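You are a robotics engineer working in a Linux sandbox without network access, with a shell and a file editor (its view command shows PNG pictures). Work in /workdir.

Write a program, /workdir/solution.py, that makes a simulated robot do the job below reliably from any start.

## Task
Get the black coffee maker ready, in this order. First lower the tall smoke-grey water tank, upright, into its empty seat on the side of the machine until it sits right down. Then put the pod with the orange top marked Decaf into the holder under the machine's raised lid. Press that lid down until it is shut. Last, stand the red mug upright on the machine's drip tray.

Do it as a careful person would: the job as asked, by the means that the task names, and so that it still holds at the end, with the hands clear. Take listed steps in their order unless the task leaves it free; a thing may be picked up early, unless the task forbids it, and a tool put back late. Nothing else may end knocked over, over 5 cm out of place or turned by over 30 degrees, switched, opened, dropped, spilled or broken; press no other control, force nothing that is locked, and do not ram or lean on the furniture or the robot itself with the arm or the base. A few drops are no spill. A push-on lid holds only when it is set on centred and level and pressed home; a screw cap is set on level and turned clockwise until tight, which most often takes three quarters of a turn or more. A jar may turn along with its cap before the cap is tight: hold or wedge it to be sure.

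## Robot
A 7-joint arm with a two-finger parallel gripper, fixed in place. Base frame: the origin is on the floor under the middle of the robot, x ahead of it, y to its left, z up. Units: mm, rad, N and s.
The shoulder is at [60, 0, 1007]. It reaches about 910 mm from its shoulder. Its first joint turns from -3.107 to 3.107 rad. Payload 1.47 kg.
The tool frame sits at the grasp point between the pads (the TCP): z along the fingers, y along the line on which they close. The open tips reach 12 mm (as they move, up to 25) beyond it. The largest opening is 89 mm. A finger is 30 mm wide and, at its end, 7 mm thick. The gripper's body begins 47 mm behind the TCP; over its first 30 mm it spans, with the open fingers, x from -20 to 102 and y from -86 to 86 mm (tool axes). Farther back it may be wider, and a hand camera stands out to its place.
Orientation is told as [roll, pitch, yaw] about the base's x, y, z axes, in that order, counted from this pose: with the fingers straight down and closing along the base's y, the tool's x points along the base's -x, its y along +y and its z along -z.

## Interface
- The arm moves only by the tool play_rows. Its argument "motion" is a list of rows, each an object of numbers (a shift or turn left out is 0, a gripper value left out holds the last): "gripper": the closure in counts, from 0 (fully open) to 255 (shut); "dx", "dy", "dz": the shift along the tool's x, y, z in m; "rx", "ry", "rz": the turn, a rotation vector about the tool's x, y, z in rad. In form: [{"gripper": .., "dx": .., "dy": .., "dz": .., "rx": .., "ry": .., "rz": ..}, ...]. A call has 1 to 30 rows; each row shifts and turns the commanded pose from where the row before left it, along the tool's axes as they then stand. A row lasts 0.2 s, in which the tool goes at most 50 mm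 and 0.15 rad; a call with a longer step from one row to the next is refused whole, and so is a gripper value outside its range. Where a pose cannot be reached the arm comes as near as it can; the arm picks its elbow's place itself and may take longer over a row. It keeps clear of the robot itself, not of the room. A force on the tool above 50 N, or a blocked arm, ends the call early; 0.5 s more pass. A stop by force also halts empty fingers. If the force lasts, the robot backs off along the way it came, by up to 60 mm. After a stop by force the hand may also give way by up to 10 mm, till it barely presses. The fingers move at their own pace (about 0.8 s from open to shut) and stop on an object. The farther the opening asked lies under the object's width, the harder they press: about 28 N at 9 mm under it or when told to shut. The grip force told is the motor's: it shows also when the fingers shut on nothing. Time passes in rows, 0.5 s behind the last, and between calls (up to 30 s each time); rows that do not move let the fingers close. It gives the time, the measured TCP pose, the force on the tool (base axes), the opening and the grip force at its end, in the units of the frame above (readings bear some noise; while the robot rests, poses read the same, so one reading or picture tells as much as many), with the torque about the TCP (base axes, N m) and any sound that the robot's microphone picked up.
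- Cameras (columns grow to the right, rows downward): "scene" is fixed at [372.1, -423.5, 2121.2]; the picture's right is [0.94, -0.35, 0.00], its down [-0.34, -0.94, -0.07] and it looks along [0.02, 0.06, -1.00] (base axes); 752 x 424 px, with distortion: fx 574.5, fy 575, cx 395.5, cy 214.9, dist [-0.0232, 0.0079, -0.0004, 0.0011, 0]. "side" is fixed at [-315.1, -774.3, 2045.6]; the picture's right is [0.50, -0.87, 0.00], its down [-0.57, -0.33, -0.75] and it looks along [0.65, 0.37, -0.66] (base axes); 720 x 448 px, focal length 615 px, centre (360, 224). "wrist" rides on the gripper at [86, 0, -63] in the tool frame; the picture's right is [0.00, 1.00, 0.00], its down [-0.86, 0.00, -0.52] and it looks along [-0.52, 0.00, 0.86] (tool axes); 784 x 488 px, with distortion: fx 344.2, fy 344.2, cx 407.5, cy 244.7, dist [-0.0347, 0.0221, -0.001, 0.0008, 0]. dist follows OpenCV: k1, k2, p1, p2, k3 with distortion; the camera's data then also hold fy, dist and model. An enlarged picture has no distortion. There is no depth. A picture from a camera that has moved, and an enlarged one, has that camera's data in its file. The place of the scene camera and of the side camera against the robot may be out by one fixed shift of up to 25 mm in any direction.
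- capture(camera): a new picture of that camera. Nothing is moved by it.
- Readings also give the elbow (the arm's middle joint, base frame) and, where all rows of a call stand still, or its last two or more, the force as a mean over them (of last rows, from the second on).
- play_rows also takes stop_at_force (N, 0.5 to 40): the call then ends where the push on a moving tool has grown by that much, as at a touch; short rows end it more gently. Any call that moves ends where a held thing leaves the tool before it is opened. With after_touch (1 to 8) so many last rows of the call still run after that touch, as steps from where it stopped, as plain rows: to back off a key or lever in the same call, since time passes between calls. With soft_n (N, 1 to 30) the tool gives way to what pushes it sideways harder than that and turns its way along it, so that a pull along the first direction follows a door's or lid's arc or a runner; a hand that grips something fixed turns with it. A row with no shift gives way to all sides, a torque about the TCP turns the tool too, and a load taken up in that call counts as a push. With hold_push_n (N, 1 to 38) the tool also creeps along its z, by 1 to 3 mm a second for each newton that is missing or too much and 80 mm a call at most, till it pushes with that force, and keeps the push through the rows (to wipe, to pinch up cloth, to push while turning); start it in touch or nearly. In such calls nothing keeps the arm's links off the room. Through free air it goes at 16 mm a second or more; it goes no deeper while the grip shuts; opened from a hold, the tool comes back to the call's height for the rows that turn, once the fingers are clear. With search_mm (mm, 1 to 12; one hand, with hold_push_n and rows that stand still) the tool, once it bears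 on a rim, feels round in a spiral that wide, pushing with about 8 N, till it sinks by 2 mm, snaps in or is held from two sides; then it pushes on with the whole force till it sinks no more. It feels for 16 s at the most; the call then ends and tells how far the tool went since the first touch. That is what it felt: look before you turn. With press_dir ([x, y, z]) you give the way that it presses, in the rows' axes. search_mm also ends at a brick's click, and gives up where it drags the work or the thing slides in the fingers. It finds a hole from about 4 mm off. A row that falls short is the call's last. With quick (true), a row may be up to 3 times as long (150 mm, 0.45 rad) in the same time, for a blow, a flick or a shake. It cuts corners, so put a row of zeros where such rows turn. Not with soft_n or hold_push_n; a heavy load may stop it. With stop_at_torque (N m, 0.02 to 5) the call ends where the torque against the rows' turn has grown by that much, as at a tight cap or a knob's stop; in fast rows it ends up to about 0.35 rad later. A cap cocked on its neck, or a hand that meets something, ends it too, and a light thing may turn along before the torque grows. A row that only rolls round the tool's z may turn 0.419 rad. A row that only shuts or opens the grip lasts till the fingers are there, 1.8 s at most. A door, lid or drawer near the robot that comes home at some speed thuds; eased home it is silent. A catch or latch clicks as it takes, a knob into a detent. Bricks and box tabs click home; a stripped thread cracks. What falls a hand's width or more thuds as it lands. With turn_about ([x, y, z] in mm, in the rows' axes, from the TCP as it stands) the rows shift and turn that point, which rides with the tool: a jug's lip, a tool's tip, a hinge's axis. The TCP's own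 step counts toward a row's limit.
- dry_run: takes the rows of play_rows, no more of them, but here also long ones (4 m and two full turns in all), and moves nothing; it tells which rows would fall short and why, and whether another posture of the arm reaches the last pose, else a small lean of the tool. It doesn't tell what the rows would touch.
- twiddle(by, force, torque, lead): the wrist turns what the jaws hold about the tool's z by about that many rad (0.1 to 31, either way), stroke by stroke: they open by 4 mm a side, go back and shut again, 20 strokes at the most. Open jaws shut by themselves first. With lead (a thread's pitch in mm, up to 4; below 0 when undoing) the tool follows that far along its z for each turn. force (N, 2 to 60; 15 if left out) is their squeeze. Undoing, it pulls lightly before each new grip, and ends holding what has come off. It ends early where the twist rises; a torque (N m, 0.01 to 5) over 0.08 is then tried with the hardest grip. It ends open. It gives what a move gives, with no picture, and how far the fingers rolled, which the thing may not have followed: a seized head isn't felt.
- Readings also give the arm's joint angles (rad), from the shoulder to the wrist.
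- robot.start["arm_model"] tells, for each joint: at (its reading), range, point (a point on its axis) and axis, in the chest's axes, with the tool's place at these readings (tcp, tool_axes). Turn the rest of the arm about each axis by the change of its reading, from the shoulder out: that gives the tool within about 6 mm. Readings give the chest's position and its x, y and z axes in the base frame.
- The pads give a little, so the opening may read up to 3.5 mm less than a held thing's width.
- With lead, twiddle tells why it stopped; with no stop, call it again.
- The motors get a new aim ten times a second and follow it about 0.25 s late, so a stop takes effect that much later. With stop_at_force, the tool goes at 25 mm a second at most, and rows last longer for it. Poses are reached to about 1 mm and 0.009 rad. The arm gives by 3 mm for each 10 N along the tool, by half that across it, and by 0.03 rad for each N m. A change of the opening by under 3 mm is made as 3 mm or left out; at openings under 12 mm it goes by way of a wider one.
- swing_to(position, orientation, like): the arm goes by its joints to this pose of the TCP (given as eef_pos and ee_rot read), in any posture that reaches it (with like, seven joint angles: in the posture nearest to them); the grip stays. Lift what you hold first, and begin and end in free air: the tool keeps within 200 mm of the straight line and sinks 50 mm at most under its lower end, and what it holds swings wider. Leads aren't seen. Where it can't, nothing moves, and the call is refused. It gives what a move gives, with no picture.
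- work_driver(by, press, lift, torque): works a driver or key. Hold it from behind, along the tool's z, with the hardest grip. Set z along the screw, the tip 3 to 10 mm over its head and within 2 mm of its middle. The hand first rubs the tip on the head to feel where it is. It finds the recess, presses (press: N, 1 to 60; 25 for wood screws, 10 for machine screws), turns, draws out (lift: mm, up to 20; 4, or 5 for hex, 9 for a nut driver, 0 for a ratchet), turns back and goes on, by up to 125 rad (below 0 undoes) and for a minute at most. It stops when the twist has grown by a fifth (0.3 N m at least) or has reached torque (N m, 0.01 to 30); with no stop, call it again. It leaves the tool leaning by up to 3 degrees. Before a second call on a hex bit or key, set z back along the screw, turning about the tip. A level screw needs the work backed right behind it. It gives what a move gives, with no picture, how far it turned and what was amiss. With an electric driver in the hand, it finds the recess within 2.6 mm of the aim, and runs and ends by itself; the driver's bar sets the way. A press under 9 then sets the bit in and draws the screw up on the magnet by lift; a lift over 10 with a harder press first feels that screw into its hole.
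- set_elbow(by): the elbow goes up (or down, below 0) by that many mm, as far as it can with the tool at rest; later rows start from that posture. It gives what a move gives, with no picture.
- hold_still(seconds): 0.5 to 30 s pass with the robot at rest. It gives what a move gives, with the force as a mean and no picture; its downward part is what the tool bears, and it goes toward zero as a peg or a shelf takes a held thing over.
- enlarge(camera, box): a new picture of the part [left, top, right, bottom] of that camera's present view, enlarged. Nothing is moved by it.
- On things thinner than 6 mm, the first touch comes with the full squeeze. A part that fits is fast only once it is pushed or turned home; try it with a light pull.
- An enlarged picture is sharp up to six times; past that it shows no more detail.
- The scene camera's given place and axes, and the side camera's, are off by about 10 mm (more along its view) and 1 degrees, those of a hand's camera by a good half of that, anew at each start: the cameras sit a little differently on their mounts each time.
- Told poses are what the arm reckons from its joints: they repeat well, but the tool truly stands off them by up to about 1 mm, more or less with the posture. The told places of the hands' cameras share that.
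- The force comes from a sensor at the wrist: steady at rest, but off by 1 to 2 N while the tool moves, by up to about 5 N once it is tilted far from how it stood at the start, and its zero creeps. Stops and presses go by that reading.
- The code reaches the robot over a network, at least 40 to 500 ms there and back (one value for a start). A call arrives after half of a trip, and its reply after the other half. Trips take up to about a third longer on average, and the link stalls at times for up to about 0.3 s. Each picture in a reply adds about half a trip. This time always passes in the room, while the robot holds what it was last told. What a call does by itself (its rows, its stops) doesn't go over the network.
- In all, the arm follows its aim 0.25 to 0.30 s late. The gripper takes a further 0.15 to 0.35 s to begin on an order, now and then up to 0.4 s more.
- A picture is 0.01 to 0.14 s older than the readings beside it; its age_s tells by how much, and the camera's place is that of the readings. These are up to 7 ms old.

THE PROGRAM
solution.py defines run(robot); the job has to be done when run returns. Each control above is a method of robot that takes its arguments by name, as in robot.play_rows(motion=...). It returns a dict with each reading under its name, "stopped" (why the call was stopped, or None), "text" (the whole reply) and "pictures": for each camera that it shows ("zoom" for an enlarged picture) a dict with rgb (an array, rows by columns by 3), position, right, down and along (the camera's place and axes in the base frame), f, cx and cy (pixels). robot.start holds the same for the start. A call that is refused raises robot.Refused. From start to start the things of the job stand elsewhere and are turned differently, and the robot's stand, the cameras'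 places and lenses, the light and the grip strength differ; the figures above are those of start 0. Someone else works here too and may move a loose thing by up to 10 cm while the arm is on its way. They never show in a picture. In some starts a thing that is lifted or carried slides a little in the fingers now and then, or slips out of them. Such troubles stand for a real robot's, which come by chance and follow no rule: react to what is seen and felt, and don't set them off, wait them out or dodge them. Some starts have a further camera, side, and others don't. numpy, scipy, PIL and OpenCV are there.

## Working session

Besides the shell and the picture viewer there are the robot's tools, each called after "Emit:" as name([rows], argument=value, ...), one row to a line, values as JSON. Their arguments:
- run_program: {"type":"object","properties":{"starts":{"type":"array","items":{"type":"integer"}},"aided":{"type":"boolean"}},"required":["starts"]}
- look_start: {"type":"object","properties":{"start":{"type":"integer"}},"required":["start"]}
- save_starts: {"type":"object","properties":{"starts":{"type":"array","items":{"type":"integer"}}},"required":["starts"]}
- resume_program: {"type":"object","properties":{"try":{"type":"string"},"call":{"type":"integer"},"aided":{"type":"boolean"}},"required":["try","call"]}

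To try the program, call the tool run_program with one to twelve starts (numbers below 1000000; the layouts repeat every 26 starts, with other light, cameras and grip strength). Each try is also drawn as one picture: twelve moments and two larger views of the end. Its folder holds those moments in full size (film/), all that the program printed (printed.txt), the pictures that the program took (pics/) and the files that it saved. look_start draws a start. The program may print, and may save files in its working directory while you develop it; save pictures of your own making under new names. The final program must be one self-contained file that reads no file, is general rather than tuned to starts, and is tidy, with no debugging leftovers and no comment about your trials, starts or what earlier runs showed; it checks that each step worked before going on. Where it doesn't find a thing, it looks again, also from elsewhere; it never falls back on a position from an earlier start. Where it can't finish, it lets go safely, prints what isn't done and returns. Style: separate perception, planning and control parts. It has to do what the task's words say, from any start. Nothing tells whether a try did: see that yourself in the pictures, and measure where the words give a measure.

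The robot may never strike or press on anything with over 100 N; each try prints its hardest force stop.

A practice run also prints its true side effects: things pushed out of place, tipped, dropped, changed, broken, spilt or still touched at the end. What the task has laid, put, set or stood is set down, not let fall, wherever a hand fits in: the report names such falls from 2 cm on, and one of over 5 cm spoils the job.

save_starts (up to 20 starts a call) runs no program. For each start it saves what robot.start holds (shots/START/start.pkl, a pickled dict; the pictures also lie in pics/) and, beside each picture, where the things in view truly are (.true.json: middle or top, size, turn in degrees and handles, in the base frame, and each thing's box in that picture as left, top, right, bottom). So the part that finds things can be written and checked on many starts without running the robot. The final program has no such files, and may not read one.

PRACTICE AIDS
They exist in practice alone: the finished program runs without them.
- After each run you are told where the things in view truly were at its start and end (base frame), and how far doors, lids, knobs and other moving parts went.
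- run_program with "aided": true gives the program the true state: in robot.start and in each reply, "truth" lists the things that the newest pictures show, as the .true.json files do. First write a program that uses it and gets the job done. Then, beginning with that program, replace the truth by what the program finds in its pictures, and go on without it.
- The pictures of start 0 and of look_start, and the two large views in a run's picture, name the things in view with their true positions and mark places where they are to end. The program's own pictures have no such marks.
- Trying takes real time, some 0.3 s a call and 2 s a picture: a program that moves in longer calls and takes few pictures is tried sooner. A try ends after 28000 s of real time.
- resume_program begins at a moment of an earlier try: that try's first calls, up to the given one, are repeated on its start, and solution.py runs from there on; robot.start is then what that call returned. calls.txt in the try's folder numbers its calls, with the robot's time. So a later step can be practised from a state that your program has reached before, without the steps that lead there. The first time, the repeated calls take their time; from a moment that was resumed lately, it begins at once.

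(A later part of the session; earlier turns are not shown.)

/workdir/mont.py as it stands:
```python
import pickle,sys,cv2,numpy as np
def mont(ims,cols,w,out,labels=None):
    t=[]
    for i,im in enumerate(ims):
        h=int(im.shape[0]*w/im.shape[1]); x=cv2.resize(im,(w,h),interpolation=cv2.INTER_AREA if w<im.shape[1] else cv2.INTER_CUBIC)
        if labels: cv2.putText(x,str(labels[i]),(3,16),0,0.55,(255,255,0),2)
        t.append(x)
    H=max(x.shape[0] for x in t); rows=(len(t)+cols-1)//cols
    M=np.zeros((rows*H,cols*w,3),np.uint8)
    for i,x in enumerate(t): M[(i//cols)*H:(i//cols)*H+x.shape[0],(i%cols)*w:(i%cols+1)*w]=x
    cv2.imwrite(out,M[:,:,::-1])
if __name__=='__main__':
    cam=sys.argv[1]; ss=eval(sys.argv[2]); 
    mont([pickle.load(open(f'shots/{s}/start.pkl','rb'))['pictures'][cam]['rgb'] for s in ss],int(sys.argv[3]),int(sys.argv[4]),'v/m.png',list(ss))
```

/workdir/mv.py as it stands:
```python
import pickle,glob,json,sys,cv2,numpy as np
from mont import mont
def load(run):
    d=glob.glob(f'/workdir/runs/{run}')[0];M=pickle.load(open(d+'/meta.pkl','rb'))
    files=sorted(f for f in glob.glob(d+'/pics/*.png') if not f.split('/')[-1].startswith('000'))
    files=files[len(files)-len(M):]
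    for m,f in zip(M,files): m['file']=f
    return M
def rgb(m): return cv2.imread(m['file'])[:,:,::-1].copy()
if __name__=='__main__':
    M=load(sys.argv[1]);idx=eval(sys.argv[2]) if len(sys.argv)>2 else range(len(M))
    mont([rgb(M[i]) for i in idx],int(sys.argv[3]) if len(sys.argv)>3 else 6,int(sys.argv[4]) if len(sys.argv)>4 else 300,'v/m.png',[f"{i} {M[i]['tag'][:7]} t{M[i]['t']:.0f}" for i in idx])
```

Emit:
run_program(starts=[104,105,106,107,108,109,110,111,112,113,114,115])

```text
start 104: the program ran to its end; ended at 286 s after 164 calls; force stops 0; side effects: none; picture: runs/030_start104/film.png
truly, at the start (base frame, mm): water tank middle [490.0, -220.0, 1040.0], turned -90.0 degrees; water tank seat top [722.0, -212.0, 935.0], turned -90.0 degrees; coffee pod middle [460.0, -657.0, 936.0], turned 126.0 degrees; pod holder top [565.0, -330.0, 1130.0], turned -90.0 degrees; pod lid middle [587.0, -330.0, 1240.0], turned to 61.9 degrees (shut 0.0, open 75.0); mug middle [448.0, -528.0, 963.0], turned 135.0 degrees
truly, at the end (base frame, mm): water tank middle [723.0, -210.0, 1060.0], turned -90.0 degrees; water tank seat top [722.0, -212.0, 935.0], turned -90.0 degrees; coffee pod middle [565.0, -329.0, 1151.0], turned 126.0 degrees; pod holder top [565.0, -330.0, 1130.0], turned -90.0 degrees; pod lid middle [561.0, -330.0, 1189.0], turned to -0.0 degrees (shut 0.0, open 75.0); mug middle [543.0, -323.0, 983.0], turned 164.0 degrees; pod coffee maker middle [655.0, -291.0, 1062.0], turned -90.0 degrees; small cup button middle [705.0, -295.0, 1212.0], slid to -0.0 (shut 0.0, open 2.0); large cup button middle [705.0, -365.0, 1212.0], slid to -0.0 (shut 0.0, open 2.0); coffee drawer middle [647.0, -408.0, 779.0],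 slid to 0.0 (shut 0.0, open 444.0); coffee maker power button middle [765.0, -330.0, 1212.0], slid to -0.0 (shut 0.0, open 2.0)
truly, parts that move: pod lid turns from 0 (shut) to 75 (open) degrees: 61.9 at the start, -0 to 61.9 on the way, -0 at the end; small cup button slides from 0 (shut) to 2 (open) mm: -0 at the start, -0 to -0 on the way, -0 at the end; large cup button slides from 0 (shut) to 2 (open) mm: -0 at the start, -0 to -0 on the way, -0 at the end; coffee maker power button slides from 0 (shut) to 2 (open) mm: -0 at the start, -0 to -0 on the way, -0 at the end; left dish cabinet door turns from 0 (shut) to 100 (open) degrees: 0 at the start, 0 to 0 on the way, 0 at the end; disc tray slides from 0 (shut) to 135 (open) mm: 0 at the start, 0 to 0 on the way, 0 at the end; chip clip jaw turns from 0 (shut) to 24 (open) degrees: -0 at the start, -0 to -0 on the way, -0 at the end; utensil drawer slides from 0 (shut) to 444 (open) mm: 0 at the start, 0 to 0 on the way, 0 at the end
tank:wall c8 h90 d40 [-109.2  -75.1  915. ]
pod:top c11 h90 d18 [ 324.9 -103.2  915. ]
mug:handle c5 h46 d20 [ 211.6 -103.8  915. ]
  t253.7 pic38 slid mug [3.7 1.  0.4] 0.5 at [ 212.5 -103.2  922.9]
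The coffee maker is ready.

start 105: the program ran to its end; ended at 232 s after 143 calls; force stops 0; side effects: none; picture: runs/030_start105/film.png
truly, at the start (base frame, mm): water tank middle [220.0, 390.0, 1040.0], turned 0.0 degrees; water tank seat top [212.0, 622.0, 935.0], turned 0.0 degrees; coffee pod middle [326.0, 350.0, 936.0], turned 14.0 degrees; pod holder top [330.0, 465.0, 1130.0], turned 0.0 degrees; pod lid middle [330.0, 487.0, 1240.0], turned to 61.9 degrees (shut 0.0, open 75.0); mug middle [661.0, 367.0, 963.0], turned 105.0 degrees; drip tray top [330.0, 465.0, 935.0], turned 0.0 degrees
truly, at the end (base frame, mm): water tank middle [213.0, 623.0, 1060.0], turned 0.0 degrees; coffee pod middle [331.0, 464.0, 1151.0], turned 15.0 degrees; pod holder top [330.0, 465.0, 1130.0], turned 0.0 degrees; pod lid middle [330.0, 461.0, 1189.0], turned to -0.0 degrees (shut 0.0, open 75.0); mug middle [318.0, 466.0, 983.0], turned 139.0 degrees; drip tray top [330.0, 465.0, 935.0], turned 0.0 degrees; pod coffee maker middle [291.0, 555.0, 1062.0], turned 0.0 degrees; large cup button middle [365.0, 605.0, 1212.0], slid to -0.0 (shut 0.0, open 2.0); small cup button middle [295.0, 605.0, 1212.0], slid to -0.0 (shut 0.0, open 2.0); coffee pod middle [587.0, 574.0, 940.0], turned 90.0 degrees; coffee drawer middle [408.0, 547.0, 779.0], slid to 0.0 (shut 0.0, open 444.0); coffee pod box middle [537.0, 625.0, 1035.0], turned 90.0 degrees; coffee maker power button middle [330.0, 665.0, 1212.0], slid to -0.0 (shut 0.0, open 2.0); coffee pod middle [587.0, 625.0, 940.0], turned 130.0 degrees; coffee pod middle [533.0, 676.0, 940.0], turned -70.0 degrees; coffee pod middle [587.0, 676.0, 940.0], turned 170.0 degrees
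truly, parts that move: pod lid turns from 0 (shut) to 75 (open) degrees: 61.9 at the start, -0 to 61.9 on the way, -0 at the end; large cup button slides from 0 (shut) to 2 (open) mm: -0 at the start, -0 to -0 on the way, -0 at the end; small cup button slides from 0 (shut) to 2 (open) mm: -0 at the start, -0 to -0 on the way, -0 at the end; coffee maker power button slides from 0 (shut) to 2 (open) mm: -0 at the start, -0 to -0 on the way, -0 at the end; disc tray slides from 0 (shut) to 135 (open) mm: 0 at the start, 0 to 0 on the way, 0 at the end; radio power button slides from 0 (shut) to 2 (open) mm: -0 at the start, -0 to -0 on the way, -0 at the end; coffee drawer slides from 0 (shut) to 444 (open) mm: 0 at the start, 0 to 0 on the way, 0 at the end; disc play button slides from 0 (shut) to 2 (open) mm: -0 at the start, -0 to -0 on the way, -0 at the end
tank:wall c7 h90 d40 [-110.8  -74.4  915. ]
pod:top c9 h90 d18 [  -4.2 -115.   915. ]
mug:body c6 h72 d8 [ 335.7 -114.2  915. ]
The coffee maker is ready.

start 106: the program ran to its end; ended at 363 s after 229 calls; force stops 0; side effects: none; picture: runs/030_start106/film.png
truly, at the start (base frame, mm): water tank middle [163.0, 502.0, 1040.0], turned 45.0 degrees; water tank seat top [-7.0, 660.0, 935.0], turned 45.0 degrees; coffee pod middle [293.0, 505.0, 936.0], turned -173.0 degrees; pod holder top [187.0, 633.0, 1130.0], turned 45.0 degrees; pod lid middle [172.0, 648.0, 1240.0], turned to 61.9 degrees (shut 0.0, open 75.0); mug middle [338.0, 797.0, 963.0], turned -120.0 degrees; drip tray top [187.0, 633.0, 935.0], turned 45.0 degrees
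truly, at the end (base frame, mm): water tank middle [-8.0, 661.0, 1060.0], turned 45.0 degrees; coffee pod middle [186.0, 633.0, 1151.0], turned -173.0 degrees; pod holder top [187.0, 633.0, 1130.0], turned 45.0 degrees; pod lid middle [190.0, 630.0, 1189.0], turned to -0.0 degrees (shut 0.0, open 75.0); mug middle [194.0, 613.0, 983.0], turned -76.0 degrees; drip tray top [187.0, 633.0, 935.0], turned 45.0 degrees; pod coffee maker middle [96.0, 669.0, 1062.0], turned 45.0 degrees; small cup button middle [64.0, 707.0, 1212.0], slid to -0.0 (shut 0.0, open 2.0); large cup button middle [113.0, 757.0, 1212.0], slid to -0.0 (shut 0.0, open 2.0); coffee maker power button middle [46.0, 774.0, 1212.0], slid to -0.0 (shut 0.0, open 2.0); coffee drawer middle [184.0, 746.0, 779.0], slid to 0.0 (shut 0.0, open 444.0)
truly, parts that move: pod lid turns from 0 (shut) to 75 (open) degrees: 61.9 at the start, -0 to 61.9 on the way, -0 at the end; small cup button slides from 0 (shut) to 2 (open) mm: -0 at the start, -0 to -0 on the way, -0 at the end; large cup button slides from 0 (shut) to 2 (open) mm: -0 at the start, -0 to -0 on the way, -0 at the end; coffee maker power button slides from 0 (shut) to 2 (open) mm: -0 at the start, -0 to -0 on the way, -0 at the end; disc tray slides from 0 (shut) to 135 (open) mm: 0 at the start, 0 to 0 on the way, 0 at the end; radio power button slides from 0 (shut) to 2 (open) mm: -0 at the start, -0 to -0 on the way, -0 at the end; coffee drawer slides from 0 (shut) to 444 (open) mm: 0 at the start, 0 to 0 on the way, 0 at the end; disc play button slides from 0 (shut) to 2 (open) mm: -0 at the start, -0 to -0 on the way, -0 at the end
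tank:wall c9 h90 d40 [-109.2  -74.7  915. ]
  t70.0 pic17 slid tank [-0.7 -1.1 -5. ] 0.3 at [-118.8  156.4  935.9]
pod:top c8 h90 d18 [  11.4 -181.8  915. ]
  t92.3 pic20 check_place pod None
The pod is not where it was; looking again.
pod:top c8 h90 d18 [ -15.  -164.4  915. ]
mug:*brim c8 h57 d12 [240.4  14.6 915. ]
mug:handle c4 h48 d20 [  91.1 -134.   915. ]
  t277.2 pic56 slid mug [-3.7 -9.4 -7.3] 7.3 at [  -3.3 -103.4  935.5]
The mug was held up on its way; looking again.
mug:handle c4 h60 d30 [  -1.6 -126.7  915. ]
The coffee maker is ready.

start 107: the program ran to its end; ended at 215 s after 138 calls; force stops 0; side effects: none; picture: runs/030_start107/film.png
truly, at the start (base frame, mm): water tank middle [163.0, 502.0, 1040.0], turned 45.0 degrees; water tank seat top [-7.0, 660.0, 935.0], turned 45.0 degrees; coffee pod middle [457.0, 682.0, 936.0], turned 36.0 degrees; pod holder top [187.0, 633.0, 1130.0], turned 45.0 degrees; pod lid middle [172.0, 648.0, 1240.0], turned to 61.9 degrees (shut 0.0, open 75.0); mug middle [335.0, 728.0, 963.0], turned -176.0 degrees; drip tray top [187.0, 633.0, 935.0], turned 45.0 degrees
truly, at the end (base frame, mm): water tank middle [-7.0, 661.0, 1060.0], turned 44.0 degrees; coffee pod middle [188.0, 633.0, 1151.0], turned 65.0 degrees; pod holder top [187.0, 633.0, 1130.0], turned 45.0 degrees; pod lid middle [190.0, 630.0, 1189.0], turned to -0.0 degrees (shut 0.0, open 75.0); mug middle [178.0, 620.0, 983.0], turned -163.0 degrees; drip tray top [187.0, 633.0, 935.0], turned 45.0 degrees; pod coffee maker middle [96.0, 669.0, 1062.0], turned 45.0 degrees; large cup button middle [113.0, 757.0, 1212.0], slid to -0.0 (shut 0.0, open 2.0); small cup button middle [64.0, 707.0, 1212.0],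 slid to -0.0 (shut 0.0, open 2.0); coffee drawer middle [184.0, 746.0, 779.0], slid to 0.0 (shut 0.0, open 444.0); coffee maker power button middle [46.0, 774.0, 1212.0], slid to -0.0 (shut 0.0, open 2.0); coffee pod box middle [220.0, 892.0, 1035.0], turned 135.0 degrees; coffee pod middle [218.0, 890.0, 940.0], turned -65.0 degrees; coffee pod middle [256.0, 928.0, 940.0], turned 175.0 degrees; coffee pod middle [182.0, 926.0, 940.0], turned -25.0 degrees
truly, parts that move: pod lid turns from 0 (shut) to 75 (open) degrees: 61.9 at the start, -0 to 61.9 on the way, -0 at the end; large cup button slides from 0 (shut) to 2 (open) mm: -0 at the start, -0 to -0 on the way, -0 at the end; small cup button slides from 0 (shut) to 2 (open) mm: -0 at the start, -0 to -0 on the way, -0 at the end; coffee maker power button slides from 0 (shut) to 2 (open) mm: -0 at the start, -0 to -0 on the way, -0 at the end; disc tray slides from 0 (shut) to 135 (open) mm: 0 at the start, 0 to 0 on the way, 0 at the end; radio power button slides from 0 (shut) to 2 (open) mm: -0 at the start, -0 to -0 on the way, -0 at the end; coffee drawer slides from 0 (shut) to 444 (open) mm: 0 at the start, 0 to 0 on the way, 0 at the end; chip clip jaw turns from 0 (shut) to 24 (open) degrees: -0 at the start, -0 to -0 on the way, -0 at the end
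tank:wall c9 h90 d40 [-109.5  -75.6  915. ]
pod:top c8 h60 d18 [ 225.7 -155.8  915. ]
mug:body c6 h78 d8 [184.7 -50.1 915. ]
The coffee maker is ready.

start 108: the program ran to its end; ended at 346 s after 200 calls; force stops 0; side effects: none; picture: runs/030_start108/film.png
truly, at the start (base frame, mm): water tank middle [420.0, 290.0, 1040.0], turned 0.0 degrees; water tank seat top [412.0, 522.0, 935.0], turned 0.0 degrees; coffee pod middle [550.0, 204.0, 936.0], turned -71.0 degrees; pod holder top [530.0, 365.0, 1130.0], turned 0.0 degrees; pod lid middle [530.0, 387.0, 1240.0], turned to 61.9 degrees (shut 0.0, open 75.0); mug middle [931.0, 227.0, 963.0], turned 168.0 degrees; drip tray top [530.0, 365.0, 935.0], turned 0.0 degrees
truly, at the end (base frame, mm): water tank middle [409.0, 525.0, 1060.0], turned 1.0 degrees; coffee pod middle [529.0, 363.0, 1151.0], turned -71.0 degrees; pod lid middle [530.0, 361.0, 1189.0], turned to -0.0 degrees (shut 0.0, open 75.0); mug middle [519.0, 347.0, 983.0], turned -119.0 degrees; drip tray top [530.0, 365.0, 935.0], turned 0.0 degrees; pod coffee maker middle [491.0, 455.0, 1062.0], turned 0.0 degrees; small cup button middle [495.0, 505.0, 1212.0], slid to -0.0 (shut 0.0, open 2.0); large cup button middle [565.0, 505.0, 1212.0], slid to -0.0 (shut 0.0, open 2.0); coffee maker power button middle [530.0, 565.0, 1212.0], slid to -0.0 (shut 0.0, open 2.0); coffee drawer middle [608.0, 447.0, 779.0], slid to 0.0 (shut 0.0, open 444.0); coffee pod middle [733.0, 474.0, 940.0], turned -150.0 degrees
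truly, parts that move: pod lid turns from 0 (shut) to 75 (open) degrees: 61.9 at the start, -0 to 61.9 on the way, -0 at the end; large cup button slides from 0 (shut) to 2 (open) mm: -0 at the start, -0 to -0 on the way, -0 at the end; small cup button slides from 0 (shut) to 2 (open) mm: -0 at the start, -0 to -0 on the way, -0 at the end; coffee maker power button slides from 0 (shut) to 2 (open) mm: -0 at the start, -0 to -0 on the way, -0 at the end; disc tray slides from 0 (shut) to 135 (open) mm: 0 at the start, 0 to 0 on the way, 0 at the end; radio power button slides from 0 (shut) to 2 (open) mm: -0 at the start, -0 to -0 on the way, -0 at the end; left dish cabinet door turns from 0 (shut) to 100 (open) degrees: 0 at the start, 0 to 0 on the way, 0 at the end; coffee drawer slides from 0 (shut) to 444 (open) mm: 0 at the start, 0 to 0 on the way, 0 at the end
tank:wall c8 h90 d40 [-109.1  -75.4  915. ]
  t52.4 pic11 slid tank [ -1.1  -0.4 -21.1] 0.2 at [-109.1  -76.4  914.8]
  t 55.7 STOP stopped in row 1: the held thing left the tool; the commanded pose is now the measured one None [-140.2  -85.5 1193.3] 0.0 [-0.7  0.2  0.1]
The tank slipped out; looking again.
tank:wall c7 h88 d40 [-133.5  -75.1  915. ]
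pod:top c8 h90 d18 [  20.2 -160.9  915. ]
mug:*bar c18 h1 d25 [ 420.1 -143.6  915. ]
  t268.2 pic45 slid mug [-0.6  0.  -4.3] 2.4 at [ 419.4 -145.1  916.1]
  t276.1 pic46 slid mug [ 2.7 -3.4 -4.4] 2.9 at [  93.2 -139.   916.5]
The mug has slid in the fingers; looking again.
mug:handle c5 h40 d30 [  92.1 -140.8  915. ]
The coffee maker is ready.

start 109: the program ran to its end; ended at 263 s after 178 calls; force stops 0; side effects: none; picture: runs/030_start109/film.png
truly, at the start (base frame, mm): water tank middle [420.0, 290.0, 1040.0], turned 0.0 degrees; coffee pod middle [657.0, 359.0, 936.0], turned -56.0 degrees; pod holder top [530.0, 365.0, 1130.0], turned 0.0 degrees; pod lid middle [530.0, 387.0, 1240.0], turned to 61.9 degrees (shut 0.0, open 75.0); mug middle [908.0, 275.0, 963.0], turned 29.0 degrees; drip tray top [530.0, 365.0, 935.0], turned 0.0 degrees
truly, at the end (base frame, mm): water tank middle [414.0, 522.0, 1060.0], turned 1.0 degrees; coffee pod middle [530.0, 364.0, 1151.0], turned -56.0 degrees; pod holder top [530.0, 365.0, 1130.0], turned 0.0 degrees; pod lid middle [530.0, 361.0, 1189.0], turned to -0.0 degrees (shut 0.0, open 75.0); mug middle [542.0, 363.0, 983.0], turned 42.0 degrees; drip tray top [530.0, 365.0, 935.0], turned 0.0 degrees; pod coffee maker middle [490.0, 455.0, 1062.0], turned 0.0 degrees; small cup button middle [495.0, 505.0, 1212.0], slid to -0.0 (shut 0.0, open 2.0); large cup button middle [565.0, 505.0, 1212.0], slid to -0.0 (shut 0.0, open 2.0); coffee drawer middle [608.0, 447.0, 779.0], slid to 0.0 (shut 0.0, open 444.0); coffee maker power button middle [530.0, 565.0, 1212.0], slid to -0.0 (shut 0.0, open 2.0); coffee pod middle [733.0, 525.0, 940.0], turned -110.0 degrees; coffee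 pod box middle [737.0, 525.0, 1035.0], turned 90.0 degrees; coffee pod middle [787.0, 525.0, 940.0], turned 130.0 degrees; coffee pod middle [733.0, 576.0, 940.0], turned -70.0 degrees
truly, parts that move: pod lid turns from 0 (shut) to 75 (open) degrees: 61.9 at the start, -0 to 61.9 on the way, -0 at the end; large cup button slides from 0 (shut) to 2 (open) mm: -0 at the start, -0 to -0 on the way, -0 at the end; small cup button slides from 0 (shut) to 2 (open) mm: -0 at the start, -0 to -0 on the way, -0 at the end; coffee maker power button slides from 0 (shut) to 2 (open) mm: -0 at the start, -0 to -0 on the way, -0 at the end; disc tray slides from 0 (shut) to 135 (open) mm: 0 at the start, 0 to 0 on the way, 0 at the end; radio power button slides from 0 (shut) to 2 (open) mm: -0 at the start, -0 to -0 on the way, -0 at the end; coffee drawer slides from 0 (shut) to 444 (open) mm: 0 at the start, 0 to 0 on the way, 0 at the end; chip clip jaw turns from 0 (shut) to 24 (open) degrees: -0 at the start, -0 to -0 on the way, -0 at the end
tank:wall c8 h90 d40 [-110.2  -74.9  915. ]
pod:top c8 h90 d18 [126.9  -6.3 915. ]
mug:*body c4 h45 d14 [361.7 -99.3 915. ]
  t199.6 pic38 slid mug [-0.7 -0.8 -4.2] 1.2 at [  89.  -135.7  917.4]
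mug:body c5 h76 d8 [  88.7 -136.4  915. ]
The coffee maker is ready.

start 110: the program ran to its end; ended at 170 s after 110 calls; force stops 0; side effects: pod on the floor; picture: runs/030_start110/film.png
truly, at the start (base frame, mm): water tank middle [562.0, -63.0, 1040.0], turned -134.0 degrees; water tank seat top [731.0, 148.0, 935.0], turned -45.0 degrees; coffee pod middle [819.0, -191.0, 936.0], turned -102.0 degrees; pod holder top [704.0, -46.0, 1130.0], turned -45.0 degrees; pod lid middle [719.0, -31.0, 1240.0], turned to 61.9 degrees (shut 0.0, open 75.0); mug middle [775.0, -322.0, 963.0], turned 52.0 degrees; drip tray top [704.0, -46.0, 935.0], turned -45.0 degrees
truly, at the end (base frame, mm): water tank middle [730.0, 149.0, 1060.0], turned -45.0 degrees; coffee pod middle [199.0, -347.0, 19.0], turned -93.0 degrees; pod holder top [704.0, -46.0, 1130.0], turned -45.0 degrees; pod lid middle [719.0, -31.0, 1240.0], turned to 61.8 degrees (shut 0.0, open 75.0); mug middle [775.0, -322.0, 963.0], turned 52.0 degrees; drip tray top [704.0, -46.0, 935.0], turned -45.0 degrees; coffee pod middle [962.0, -151.0, 940.0], turned 45.0 degrees; chip clip jaw middle [1048.0, -283.0, 927.0], turned to -0.0 degrees (shut 0.0, open 24.0); chip clip middle [1040.0, -277.0, 920.0], turned 55.0 degrees; coffee pod middle [924.0, -112.0, 940.0], turned 165.0 degrees; coffee pod box middle [963.0, -79.0, 1035.0], turned 45.0 degrees; coffee pod middle [998.0, -115.0, 940.0], turned 85.0 degrees; coffee pod middle [960.0, -76.0, 940.0], turned -155.0 degrees; lens wipes box middle [1163.0, -357.0, 951.0], turned 41.0 degrees; large cup button middle [827.0, 28.0, 1212.0], slid to -0.0 (shut 0.0, open 2.0)
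truly, parts that move: pod lid turns from 0 (shut) to 75 (open) degrees: 61.9 at the start, 61.8 to 61.9 on the way, 61.8 at the end; large cup button slides from 0 (shut) to 2 (open) mm: -0 at the start, -0 to -0 on the way, -0 at the end; small cup button slides from 0 (shut) to 2 (open) mm: -0 at the start, -0 to -0 on the way, -0 at the end; coffee maker power button slides from 0 (shut) to 2 (open) mm: -0 at the start, -0 to -0 on the way, -0 at the end; disc tray slides from 0 (shut) to 135 (open) mm: 0 at the start, 0 to 0 on the way, 0 at the end; radio power button slides from 0 (shut) to 2 (open) mm: -0 at the start, -0 to -0 on the way, -0 at the end; left dish cabinet door turns from 0 (shut) to 100 (open) degrees: 0 at the start, 0 to 0 on the way, 0 at the end; disc play button slides from 0 (shut) to 2 (open) mm: -0 at the start, -0 to -0 on the way, -0 at the end
tank:wall c15 h1 d40 [ -87.9 -112.2  915. ]
  t55.2 pic13 slid tank [-0.9  0.6 -6.6] 0.2 at [-121.2 -149.7  925. ]
pod:top c10 h45 d18 [183.4 -20.9 915. ]
  t 110.7 STOP stopped in row 11: the held thing left the tool; the commanded pose is now the measured one thud [   0.2 -118.  1133.4] 22.8 [ 0.1 -0.1  0.6]
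The pod slipped out; looking again.
  t127.6 pic29 update pod None
  t137.3 pic30 update pod None
  t141.8 pic31 update pod None
  t146.1 pic32 update pod None
  t152.8 pic33 update pod None
  t160.2 pic34 update pod None
  t170.2 pic35 update pod None
Stopped: the pod is nowhere to be seen. Not done: the pod is not in the holder; the lid is not shut; the mug is not on the drip tray.

start 111: the program ran to its end; ended at 248 s after 153 calls; force stops 0; side effects: none; picture: runs/030_start111/film.png
truly, at the start (base frame, mm): water tank middle [320.0, 390.0, 1040.0], turned 0.0 degrees; water tank seat top [312.0, 622.0, 935.0], turned 0.0 degrees; coffee pod middle [523.0, 318.0, 936.0], turned -107.0 degrees; pod holder top [430.0, 465.0, 1130.0], turned 0.0 degrees; pod lid middle [430.0, 487.0, 1240.0], turned to 61.9 degrees (shut 0.0, open 75.0); mug middle [700.0, 331.0, 963.0], turned 109.0 degrees; drip tray top [430.0, 465.0, 935.0], turned 0.0 degrees
truly, at the end (base frame, mm): water tank middle [313.0, 622.0, 1060.0], turned -1.0 degrees; coffee pod middle [431.0, 464.0, 1151.0], turned -106.0 degrees; pod holder top [430.0, 465.0, 1130.0], turned 0.0 degrees; pod lid middle [430.0, 461.0, 1189.0], turned to -0.0 degrees (shut 0.0, open 75.0); mug middle [418.0, 466.0, 983.0], turned 139.0 degrees; drip tray top [430.0, 465.0, 935.0], turned 0.0 degrees; pod coffee maker middle [391.0, 555.0, 1062.0], turned 0.0 degrees; large cup button middle [465.0, 605.0, 1212.0], slid to -0.0 (shut 0.0, open 2.0); small cup button middle [395.0, 605.0, 1212.0], slid to -0.0 (shut 0.0, open 2.0); coffee drawer middle [508.0, 547.0, 779.0], slid to 0.0 (shut 0.0, open 444.0); coffee pod box middle [637.0, 625.0, 1035.0], turned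 90.0 degrees; coffee pod middle [633.0, 625.0, 940.0], turned -110.0 degrees; coffee maker power button middle [430.0, 665.0, 1212.0], slid to -0.0 (shut 0.0, open 2.0); coffee pod middle [687.0, 625.0, 940.0], turned 130.0 degrees; coffee pod middle [633.0, 676.0, 940.0], turned -70.0 degrees; coffee pod middle [687.0, 676.0, 940.0], turned 170.0 degrees
truly, parts that move: pod lid turns from 0 (shut) to 75 (open) degrees: 61.9 at the start, -0 to 61.9 on the way, -0 at the end; large cup button slides from 0 (shut) to 2 (open) mm: -0 at the start, -0 to -0 on the way, -0 at the end; small cup button slides from 0 (shut) to 2 (open) mm: -0 at the start, -0 to -0 on the way, -0 at the end; coffee maker power button slides from 0 (shut) to 2 (open) mm: -0 at the start, -0 to -0 on the way, -0 at the end; radio power button slides from 0 (shut) to 2 (open) mm: -0 at the start, -0 to -0 on the way, -0 at the end; disc play button slides from 0 (shut) to 2 (open) mm: -0 at the start, -0 to -0 on the way, -0 at the end; disc tray slides from 0 (shut) to 135 (open) mm: 0 at the start, 0 to 0 on the way, 0 at the end; next track button slides from 0 (shut) to 2 (open) mm: -0 at the start, -0 to -0 on the way, -0 at the end
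  swing off [0.38, -1.02, 0.18, 2.38, 0.77, 0.78, -0.67] [1.84, -0.75, -0.32, 1.88, 2.3, -0.99, -2.53] None
tank:wall c8 h90 d40 [-109.4  -75.3  915. ]
pod:top c8 h90 d18 [  93.3 -146.4  915. ]
mug:body c5 h76 d8 [ 276.7 -148.6  915. ]
The coffee maker is ready.

start 112: the program ran to its end; ended at 353 s after 205 calls; force stops 0; side effects: none; picture: runs/030_start112/film.png
truly, at the start (base frame, mm): water tank middle [440.0, -270.0, 1040.0], turned -90.0 degrees; water tank seat top [672.0, -262.0, 935.0], turned -90.0 degrees; coffee pod middle [482.0, -531.0, 936.0], turned -123.0 degrees; pod holder top [515.0, -380.0, 1130.0], turned -90.0 degrees; pod lid middle [537.0, -380.0, 1240.0], turned to 61.9 degrees (shut 0.0, open 75.0); mug middle [389.0, -677.0, 963.0], turned 152.0 degrees; drip tray top [515.0, -380.0, 935.0], turned -90.0 degrees
truly, at the end (base frame, mm): water tank middle [673.0, -259.0, 1060.0], turned -89.0 degrees; coffee pod middle [517.0, -378.0, 1151.0], turned -107.0 degrees; pod holder top [515.0, -380.0, 1130.0], turned -90.0 degrees; pod lid middle [511.0, -380.0, 1189.0], turned to -0.0 degrees (shut 0.0, open 75.0); mug middle [494.0, -379.0, 983.0], turned 180.0 degrees; drip tray top [515.0, -380.0, 935.0], turned -90.0 degrees; pod coffee maker middle [605.0, -341.0, 1062.0], turned -90.0 degrees; small cup button middle [655.0, -345.0, 1212.0], slid to -0.0 (shut 0.0, open 2.0); large cup button middle [655.0, -415.0, 1212.0], slid to -0.0 (shut 0.0, open 2.0); coffee pod middle [624.0, -583.0, 940.0], turned 120.0 degrees; coffee drawer middle [597.0, -458.0, 779.0], slid to 0.0 (shut 0.0, open 444.0); coffee pod middle [624.0, -637.0, 940.0], turned 0.0 degrees; coffee maker power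 button middle [715.0, -380.0, 1212.0], slid to -0.0 (shut 0.0, open 2.0); coffee pod box middle [675.0, -587.0, 1035.0], turned 0.0 degrees; coffee pod middle [675.0, -583.0, 940.0], turned 160.0 degrees
truly, parts that move: pod lid turns from 0 (shut) to 75 (open) degrees: 61.9 at the start, -0 to 61.9 on the way, -0 at the end; large cup button slides from 0 (shut) to 2 (open) mm: -0 at the start, -0 to -0 on the way, -0 at the end; small cup button slides from 0 (shut) to 2 (open) mm: -0 at the start, -0 to -0 on the way, -0 at the end; coffee maker power button slides from 0 (shut) to 2 (open) mm: -0 at the start, -0 to -0 on the way, -0 at the end; disc tray slides from 0 (shut) to 135 (open) mm: 0 at the start, 0 to 0 on the way, 0 at the end; radio power button slides from 0 (shut) to 2 (open) mm: -0 at the start, -0 to -0 on the way, -0 at the end; coffee drawer slides from 0 (shut) to 444 (open) mm: 0 at the start, 0 to 0 on the way, 0 at the end; chip clip jaw turns from 0 (shut) to 24 (open) degrees: -0 at the start, -0 to -0 on the way, -0 at the end
tank:wall c8 h90 d40 [-110.2  -75.3  915. ]
  t 65.4 STOP stopped in row 5: the held thing left the tool; the commanded pose is now the measured one None [-154.3  -39.4 1213.5] 0.0 [0.  0.  0.3]
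The tank slipped out; looking again.
tank:wall c8 h86 d40 [-132.2  -65.8  915. ]
pod:top c9 h75 d18 [150.9 -33.4 915. ]
mug:handle c5 h64 d30 [ 306.2 -111.6  915. ]
  t275.5 pic47 slid mug [ 0.4 -4.8 -7.8] 5.7 at [   0.9 -138.5  918.6]
The mug has slid in the fingers; looking again.
mug:handle c4 h92 d30 [   0.5 -138.6  915. ]
The coffee maker is ready.

start 113: the program ran to its end; ended at 217 s after 158 calls; force stops 0; side effects: none; picture: runs/030_start113/film.png
truly, at the start (base frame, mm): water tank middle [120.0, 490.0, 1040.0], turned 0.0 degrees; water tank seat top [112.0, 722.0, 935.0], turned 0.0 degrees; coffee pod middle [239.0, 434.0, 936.0], turned -161.0 degrees; pod holder top [230.0, 565.0, 1130.0], turned 0.0 degrees; pod lid middle [230.0, 587.0, 1240.0], turned to 61.9 degrees (shut 0.0, open 75.0); mug middle [458.0, 550.0, 963.0], turned -100.0 degrees; drip tray top [230.0, 565.0, 935.0], turned 0.0 degrees
truly, at the end (base frame, mm): water tank middle [112.0, 722.0, 1060.0], turned 0.0 degrees; coffee pod middle [232.0, 564.0, 1151.0], turned -175.0 degrees; pod holder top [230.0, 565.0, 1130.0], turned 0.0 degrees; pod lid middle [230.0, 561.0, 1189.0], turned to -0.0 degrees (shut 0.0, open 75.0); mug middle [236.0, 543.0, 983.0], turned -75.0 degrees; drip tray top [230.0, 565.0, 935.0], turned 0.0 degrees; pod coffee maker middle [191.0, 655.0, 1062.0], turned 0.0 degrees; large cup button middle [265.0, 705.0, 1212.0], slid to -0.0 (shut 0.0, open 2.0); small cup button middle [195.0, 705.0, 1212.0], slid to -0.0 (shut 0.0, open 2.0); coffee drawer middle [308.0, 647.0, 779.0], slid to 0.0 (shut 0.0, open 444.0); coffee pod box middle [437.0, 725.0, 1035.0], turned 90.0 degrees; coffee pod middle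 [433.0, 725.0, 940.0], turned -110.0 degrees; coffee maker power button middle [230.0, 765.0, 1212.0], slid to -0.0 (shut 0.0, open 2.0); coffee pod middle [487.0, 725.0, 940.0], turned 130.0 degrees; coffee pod middle [433.0, 776.0, 940.0], turned -70.0 degrees
truly, parts that move: pod lid turns from 0 (shut) to 75 (open) degrees: 61.9 at the start, -0 to 61.9 on the way, -0 at the end; large cup button slides from 0 (shut) to 2 (open) mm: -0 at the start, -0 to -0 on the way, -0 at the end; small cup button slides from 0 (shut) to 2 (open) mm: -0 at the start, -0 to -0 on the way, -0 at the end; coffee maker power button slides from 0 (shut) to 2 (open) mm: -0 at the start, -0 to -0 on the way, -0 at the end; disc tray slides from 0 (shut) to 135 (open) mm: 0 at the start, 0 to 0 on the way, 0 at the end; radio power button slides from 0 (shut) to 2 (open) mm: -0 at the start, -0 to -0 on the way, -0 at the end; disc play button slides from 0 (shut) to 2 (open) mm: -0 at the start, -0 to -0 on the way, -0 at the end; next track button slides from 0 (shut) to 2 (open) mm: -0 at the start, -0 to -0 on the way, -0 at the end
tank:wall c14 h90 d40 [-110.1  -75.1  915. ]
pod:top c10 h105 d18 [   9.  -130.8  915. ]
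mug:handle c5 h82 d20 [230.2   2.5 915. ]
The coffee maker is ready.

start 114: the program ran to its end; ended at 199 s after 142 calls; force stops 0; side effects: none; picture: runs/030_start114/film.png
truly, at the start (base frame, mm): water tank middle [320.0, 290.0, 1040.0], turned 0.0 degrees; water tank seat top [312.0, 522.0, 935.0], turned 0.0 degrees; coffee pod middle [468.0, 247.0, 936.0], turned 38.0 degrees; pod holder top [430.0, 365.0, 1130.0], turned 0.0 degrees; pod lid middle [430.0, 387.0, 1240.0], turned to 61.9 degrees (shut 0.0, open 75.0); mug middle [813.0, 227.0, 963.0], turned 1.0 degrees; drip tray top [430.0, 365.0, 935.0], turned 0.0 degrees
truly, at the end (base frame, mm): water tank middle [312.0, 522.0, 1060.0], turned 0.0 degrees; coffee pod middle [430.0, 364.0, 1151.0], turned 41.0 degrees; pod holder top [430.0, 365.0, 1130.0], turned 0.0 degrees; pod lid middle [430.0, 361.0, 1189.0], turned to -0.0 degrees (shut 0.0, open 75.0); mug middle [443.0, 367.0, 983.0], turned 46.0 degrees; drip tray top [430.0, 365.0, 935.0], turned 0.0 degrees; pod coffee maker middle [391.0, 455.0, 1062.0], turned 0.0 degrees; large cup button middle [465.0, 505.0, 1212.0], slid to -0.0 (shut 0.0, open 2.0); small cup button middle [395.0, 505.0, 1212.0], slid to -0.0 (shut 0.0, open 2.0); coffee pod middle [633.0, 474.0, 940.0], turned -150.0 degrees; coffee drawer middle [508.0, 447.0, 779.0], slid to 0.0 (shut 0.0, open 444.0); coffee pod middle [687.0, 474.0, 940.0], turned 90.0 degrees; coffee maker power button middle [430.0, 565.0, 1212.0], slid to -0.0 (shut 0.0, open 2.0); coffee pod box middle [637.0, 525.0, 1035.0], turned 90.0 degrees; coffee pod middle [633.0, 525.0, 940.0], turned -110.0 degrees; coffee pod middle [687.0, 525.0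, 940.0], turned 130.0 degrees
truly, parts that move: pod lid turns from 0 (shut) to 75 (open) degrees: 61.9 at the start, -0 to 61.9 on the way, -0 at the end; large cup button slides from 0 (shut) to 2 (open) mm: -0 at the start, -0 to -0 on the way, -0 at the end; small cup button slides from 0 (shut) to 2 (open) mm: -0 at the start, -0 to -0 on the way, -0 at the end; coffee maker power button slides from 0 (shut) to 2 (open) mm: -0 at the start, -0 to -0 on the way, -0 at the end; radio power button slides from 0 (shut) to 2 (open) mm: -0 at the start, -0 to -0 on the way, -0 at the end; disc tray slides from 0 (shut) to 135 (open) mm: 0 at the start, 0 to 0 on the way, 0 at the end; coffee drawer slides from 0 (shut) to 444 (open) mm: 0 at the start, 0 to 0 on the way, 0 at the end; disc play button slides from 0 (shut) to 2 (open) mm: -0 at the start, -0 to -0 on the way, -0 at the end
tank:wall c7 h90 d40 [-110.8  -74.8  915. ]
pod:top c8 h90 d18 [  37.7 -118.2  915. ]
mug:body c6 h49 d8 [ 363.4 -140.3  915. ]
The coffee maker is ready.

start 115: the program ran to its end; ended at 307 s after 195 calls; force stops 0; side effects: none; picture: runs/030_start115/film.png
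truly, at the start (base frame, mm): water tank middle [320.0, 390.0, 1040.0], turned 0.0 degrees; water tank seat top [312.0, 622.0, 935.0], turned 0.0 degrees; coffee pod middle [591.0, 304.0, 936.0], turned 90.0 degrees; pod holder top [430.0, 465.0, 1130.0], turned 0.0 degrees; pod lid middle [430.0, 487.0, 1240.0], turned to 61.9 degrees (shut 0.0, open 75.0); mug middle [717.0, 406.0, 963.0], turned -72.0 degrees; drip tray top [430.0, 465.0, 935.0], turned 0.0 degrees
truly, at the end (base frame, mm): water tank middle [313.0, 623.0, 1060.0], turned 0.0 degrees; coffee pod middle [430.0, 465.0, 1151.0], turned 90.0 degrees; pod holder top [430.0, 465.0, 1130.0], turned 0.0 degrees; pod lid middle [430.0, 461.0, 1189.0], turned to -0.0 degrees (shut 0.0, open 75.0); mug middle [426.0, 444.0, 983.0], turned -106.0 degrees; drip tray top [430.0, 465.0, 935.0], turned 0.0 degrees; pod coffee maker middle [391.0, 555.0, 1062.0], turned 0.0 degrees; small cup button middle [395.0, 605.0, 1212.0], slid to -0.0 (shut 0.0, open 2.0); large cup button middle [465.0, 605.0, 1212.0], slid to -0.0 (shut 0.0, open 2.0); coffee drawer middle [508.0, 547.0, 779.0], slid to 0.0 (shut 0.0, open 444.0); coffee maker power button middle [430.0, 665.0, 1212.0], slid to -0.0 (shut 0.0, open 2.0); coffee pod middle [687.0, 574.0, 940.0], turned 90.0 degrees
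truly, parts that move: pod lid turns from 0 (shut) to 75 (open) degrees: 61.9 at the start, -0 to 61.9 on the way, -0 at the end; large cup button slides from 0 (shut) to 2 (open) mm: -0 at the start, -0 to -0 on the way, -0 at the end; small cup button slides from 0 (shut) to 2 (open) mm: -0 at the start, -0 to -0 on the way, -0 at the end; coffee maker power button slides from 0 (shut) to 2 (open) mm: -0 at the start, -0 to -0 on the way, -0 at the end; radio power button slides from 0 (shut) to 2 (open) mm: -0 at the start, -0 to -0 on the way, -0 at the end; disc play button slides from 0 (shut) to 2 (open) mm: -0 at the start, -0 to -0 on the way, -0 at the end; disc tray slides from 0 (shut) to 135 (open) mm: 0 at the start, 0 to 0 on the way, 0 at the end; chip clip jaw turns from 0 (shut) to 24 (open) degrees: -0 at the start, -0 to -0 on the way, -0 at the end
  swing off [0.38, -1.02, 0.18, 2.38, 0.77, 0.78, -0.67] [1.87, -0.76, -0.33, 1.88, 2.28, -1.0, -2.52] None
tank:wall c8 h90 d40 [-109.9  -75.5  915. ]
pod:top c8 h90 d18 [ 161.2 -161.   915. ]
mug:*brim c6 h65 d45 [280.6 -42.6 915. ]
mug:handle c5 h60 d30 [ 171.3 -134.6  915. ]
The coffee maker is ready.
```

```bash
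cd /workdir; grep -H -i "slid\|slipped\|left the tool" runs/*/printed.txt | sed 's/runs\///; s/\/printed.txt//; s/; the commanded pose is now the measured one//' | grep -v "looking again" | cut -c1-130 | awk -F: '{k=$1; $1=""; a[k]=a[k] " |" $0} END{for(k in a) print k, a[k]}' | sort | sed 's/  */ /g; s/STOP stopped in row [0-9]* the held thing//g' | cut -c1-330 | tail -45
```

```text
022_start32 | t 101.8  left the tool None [-153.2 -39.6 1206.5] 0.0 [-0. -0.3 -0.6] | The move was cut short (stopped in row 5 the held thing left the tool); taking the tank up again.
024_start43 | t 151.8  left the tool thud [ -0.3 -93.2 1212.6] 25.2 [-0.3 0.3 0.2] | The move was cut short (stopped in row 3 the held thing left the tool); taking the pod up again.
024_start55 | t 38.7  left the tool None [-154.1 -39.6 1214.5] 0.0 [-0.2 0.1 -1.2] | The move was cut short (stopped in row 5 the held thing left the tool); taking the tank up again.
027_start65 | t 98.0  left the tool None [ 58.2 -131.4 990.8] 9.6 [0.4 1.1 0.7]
027_start70 | t183.1 pic29 slid pod [-1. 0.1 -1. ] 3.2 at [ -0.9 -105.3 939. ]
027_start71 | t113.3 pic28 slid pod [-1.5 -5. -5.3] 7.4 at [ -1.9 -5.4 1124.3]
028_start65 | t50.7 pic14 slid tank [-0.1 -0.9 -5.6] 0.1 at [-122.9 156.8 962.3] | t193.4 pic38 slid mug [ 0.5 -3.2 -1.9] 1.0 at [ 0.3 -138.1 922.9]
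028_start70 | t98.3 pic17 slid tank [ 0.9 -0.9 -4.5] 0.1 at [-119.3 156.4 965. ]
030_start104 | t253.7 pic38 slid mug [3.7 1. 0.4] 0.5 at [ 212.5 -103.2 922.9]
030_start106 | t70.0 pic17 slid tank [-0.7 -1.1 -5. ] 0.3 at [-118.8 156.4 935.9] | t277.2 pic56 slid mug [-3.7 -9.4 -7.3] 7.3 at [ -3.3 -103.4 935.5]
030_start108 | t52.4 pic11 slid tank [ -1.1 -0.4 -21.1] 0.2 at [-109.1 -76.4 914.8] | t 55.7  left the tool None [-140.2 -85.5 1193.3] 0.0 [-0.7 0.2 0.1] | t268.2 pic45 slid mug [-0.6 0. -4.3] 2.4 at [ 419.4 -145.1 916.1] | t276.1 pic46 slid mug [ 2.7 -3.4 -4.4] 2.9 at [ 93.2 -139. 916.5]
030_start109 | t199.6 pic38 slid mug [-0.7 -0.8 -4.2] 1.2 at [ 89. -135.7 917.4]
030_start110 | t55.2 pic13 slid tank [-0.9 0.6 -6.6] 0.2 at [-121.2 -149.7 925. ] | t 110.7  left the tool thud [ 0.2 -118. 1133.4] 22.8 [ 0.1 -0.1 0.6]
030_start112 | t 65.4  left the tool None [-154.3 -39.4 1213.5] 0.0 [0. 0. 0.3] | t275.5 pic47 slid mug [ 0.4 -4.8 -7.8] 5.7 at [ 0.9 -138.5 918.6]
```

```bash
cd /workdir && python3 mv.py 030_start110 "range(22,30)" 4 480; tail -n +62 runs/030_start110/calls.txt | head -22 | tr '\n' ';'
```

```text
62 89.4 s swing_to;63 90.8 s swing_to;64 92.9 s swing_to;65 93.8 s play_rows;66 94.7 s play_rows;67 94.8 s capture;68 96.6 s play_rows;69 96.8 s capture;70 98.6 s play_rows;71 98.7 s capture;72 100.2 s play_rows;73 100.3 s capture;74 102.5 s play_rows;75 103.7 s play_rows;76 103.8 s capture;77 107.8 s play_rows;78 108.0 s capture;79 110.7 s play_rows;80 112.8 s play_rows;81 114.9 s play_rows;82 118.4 s play_rows;83 121.6 s play_rows;
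```

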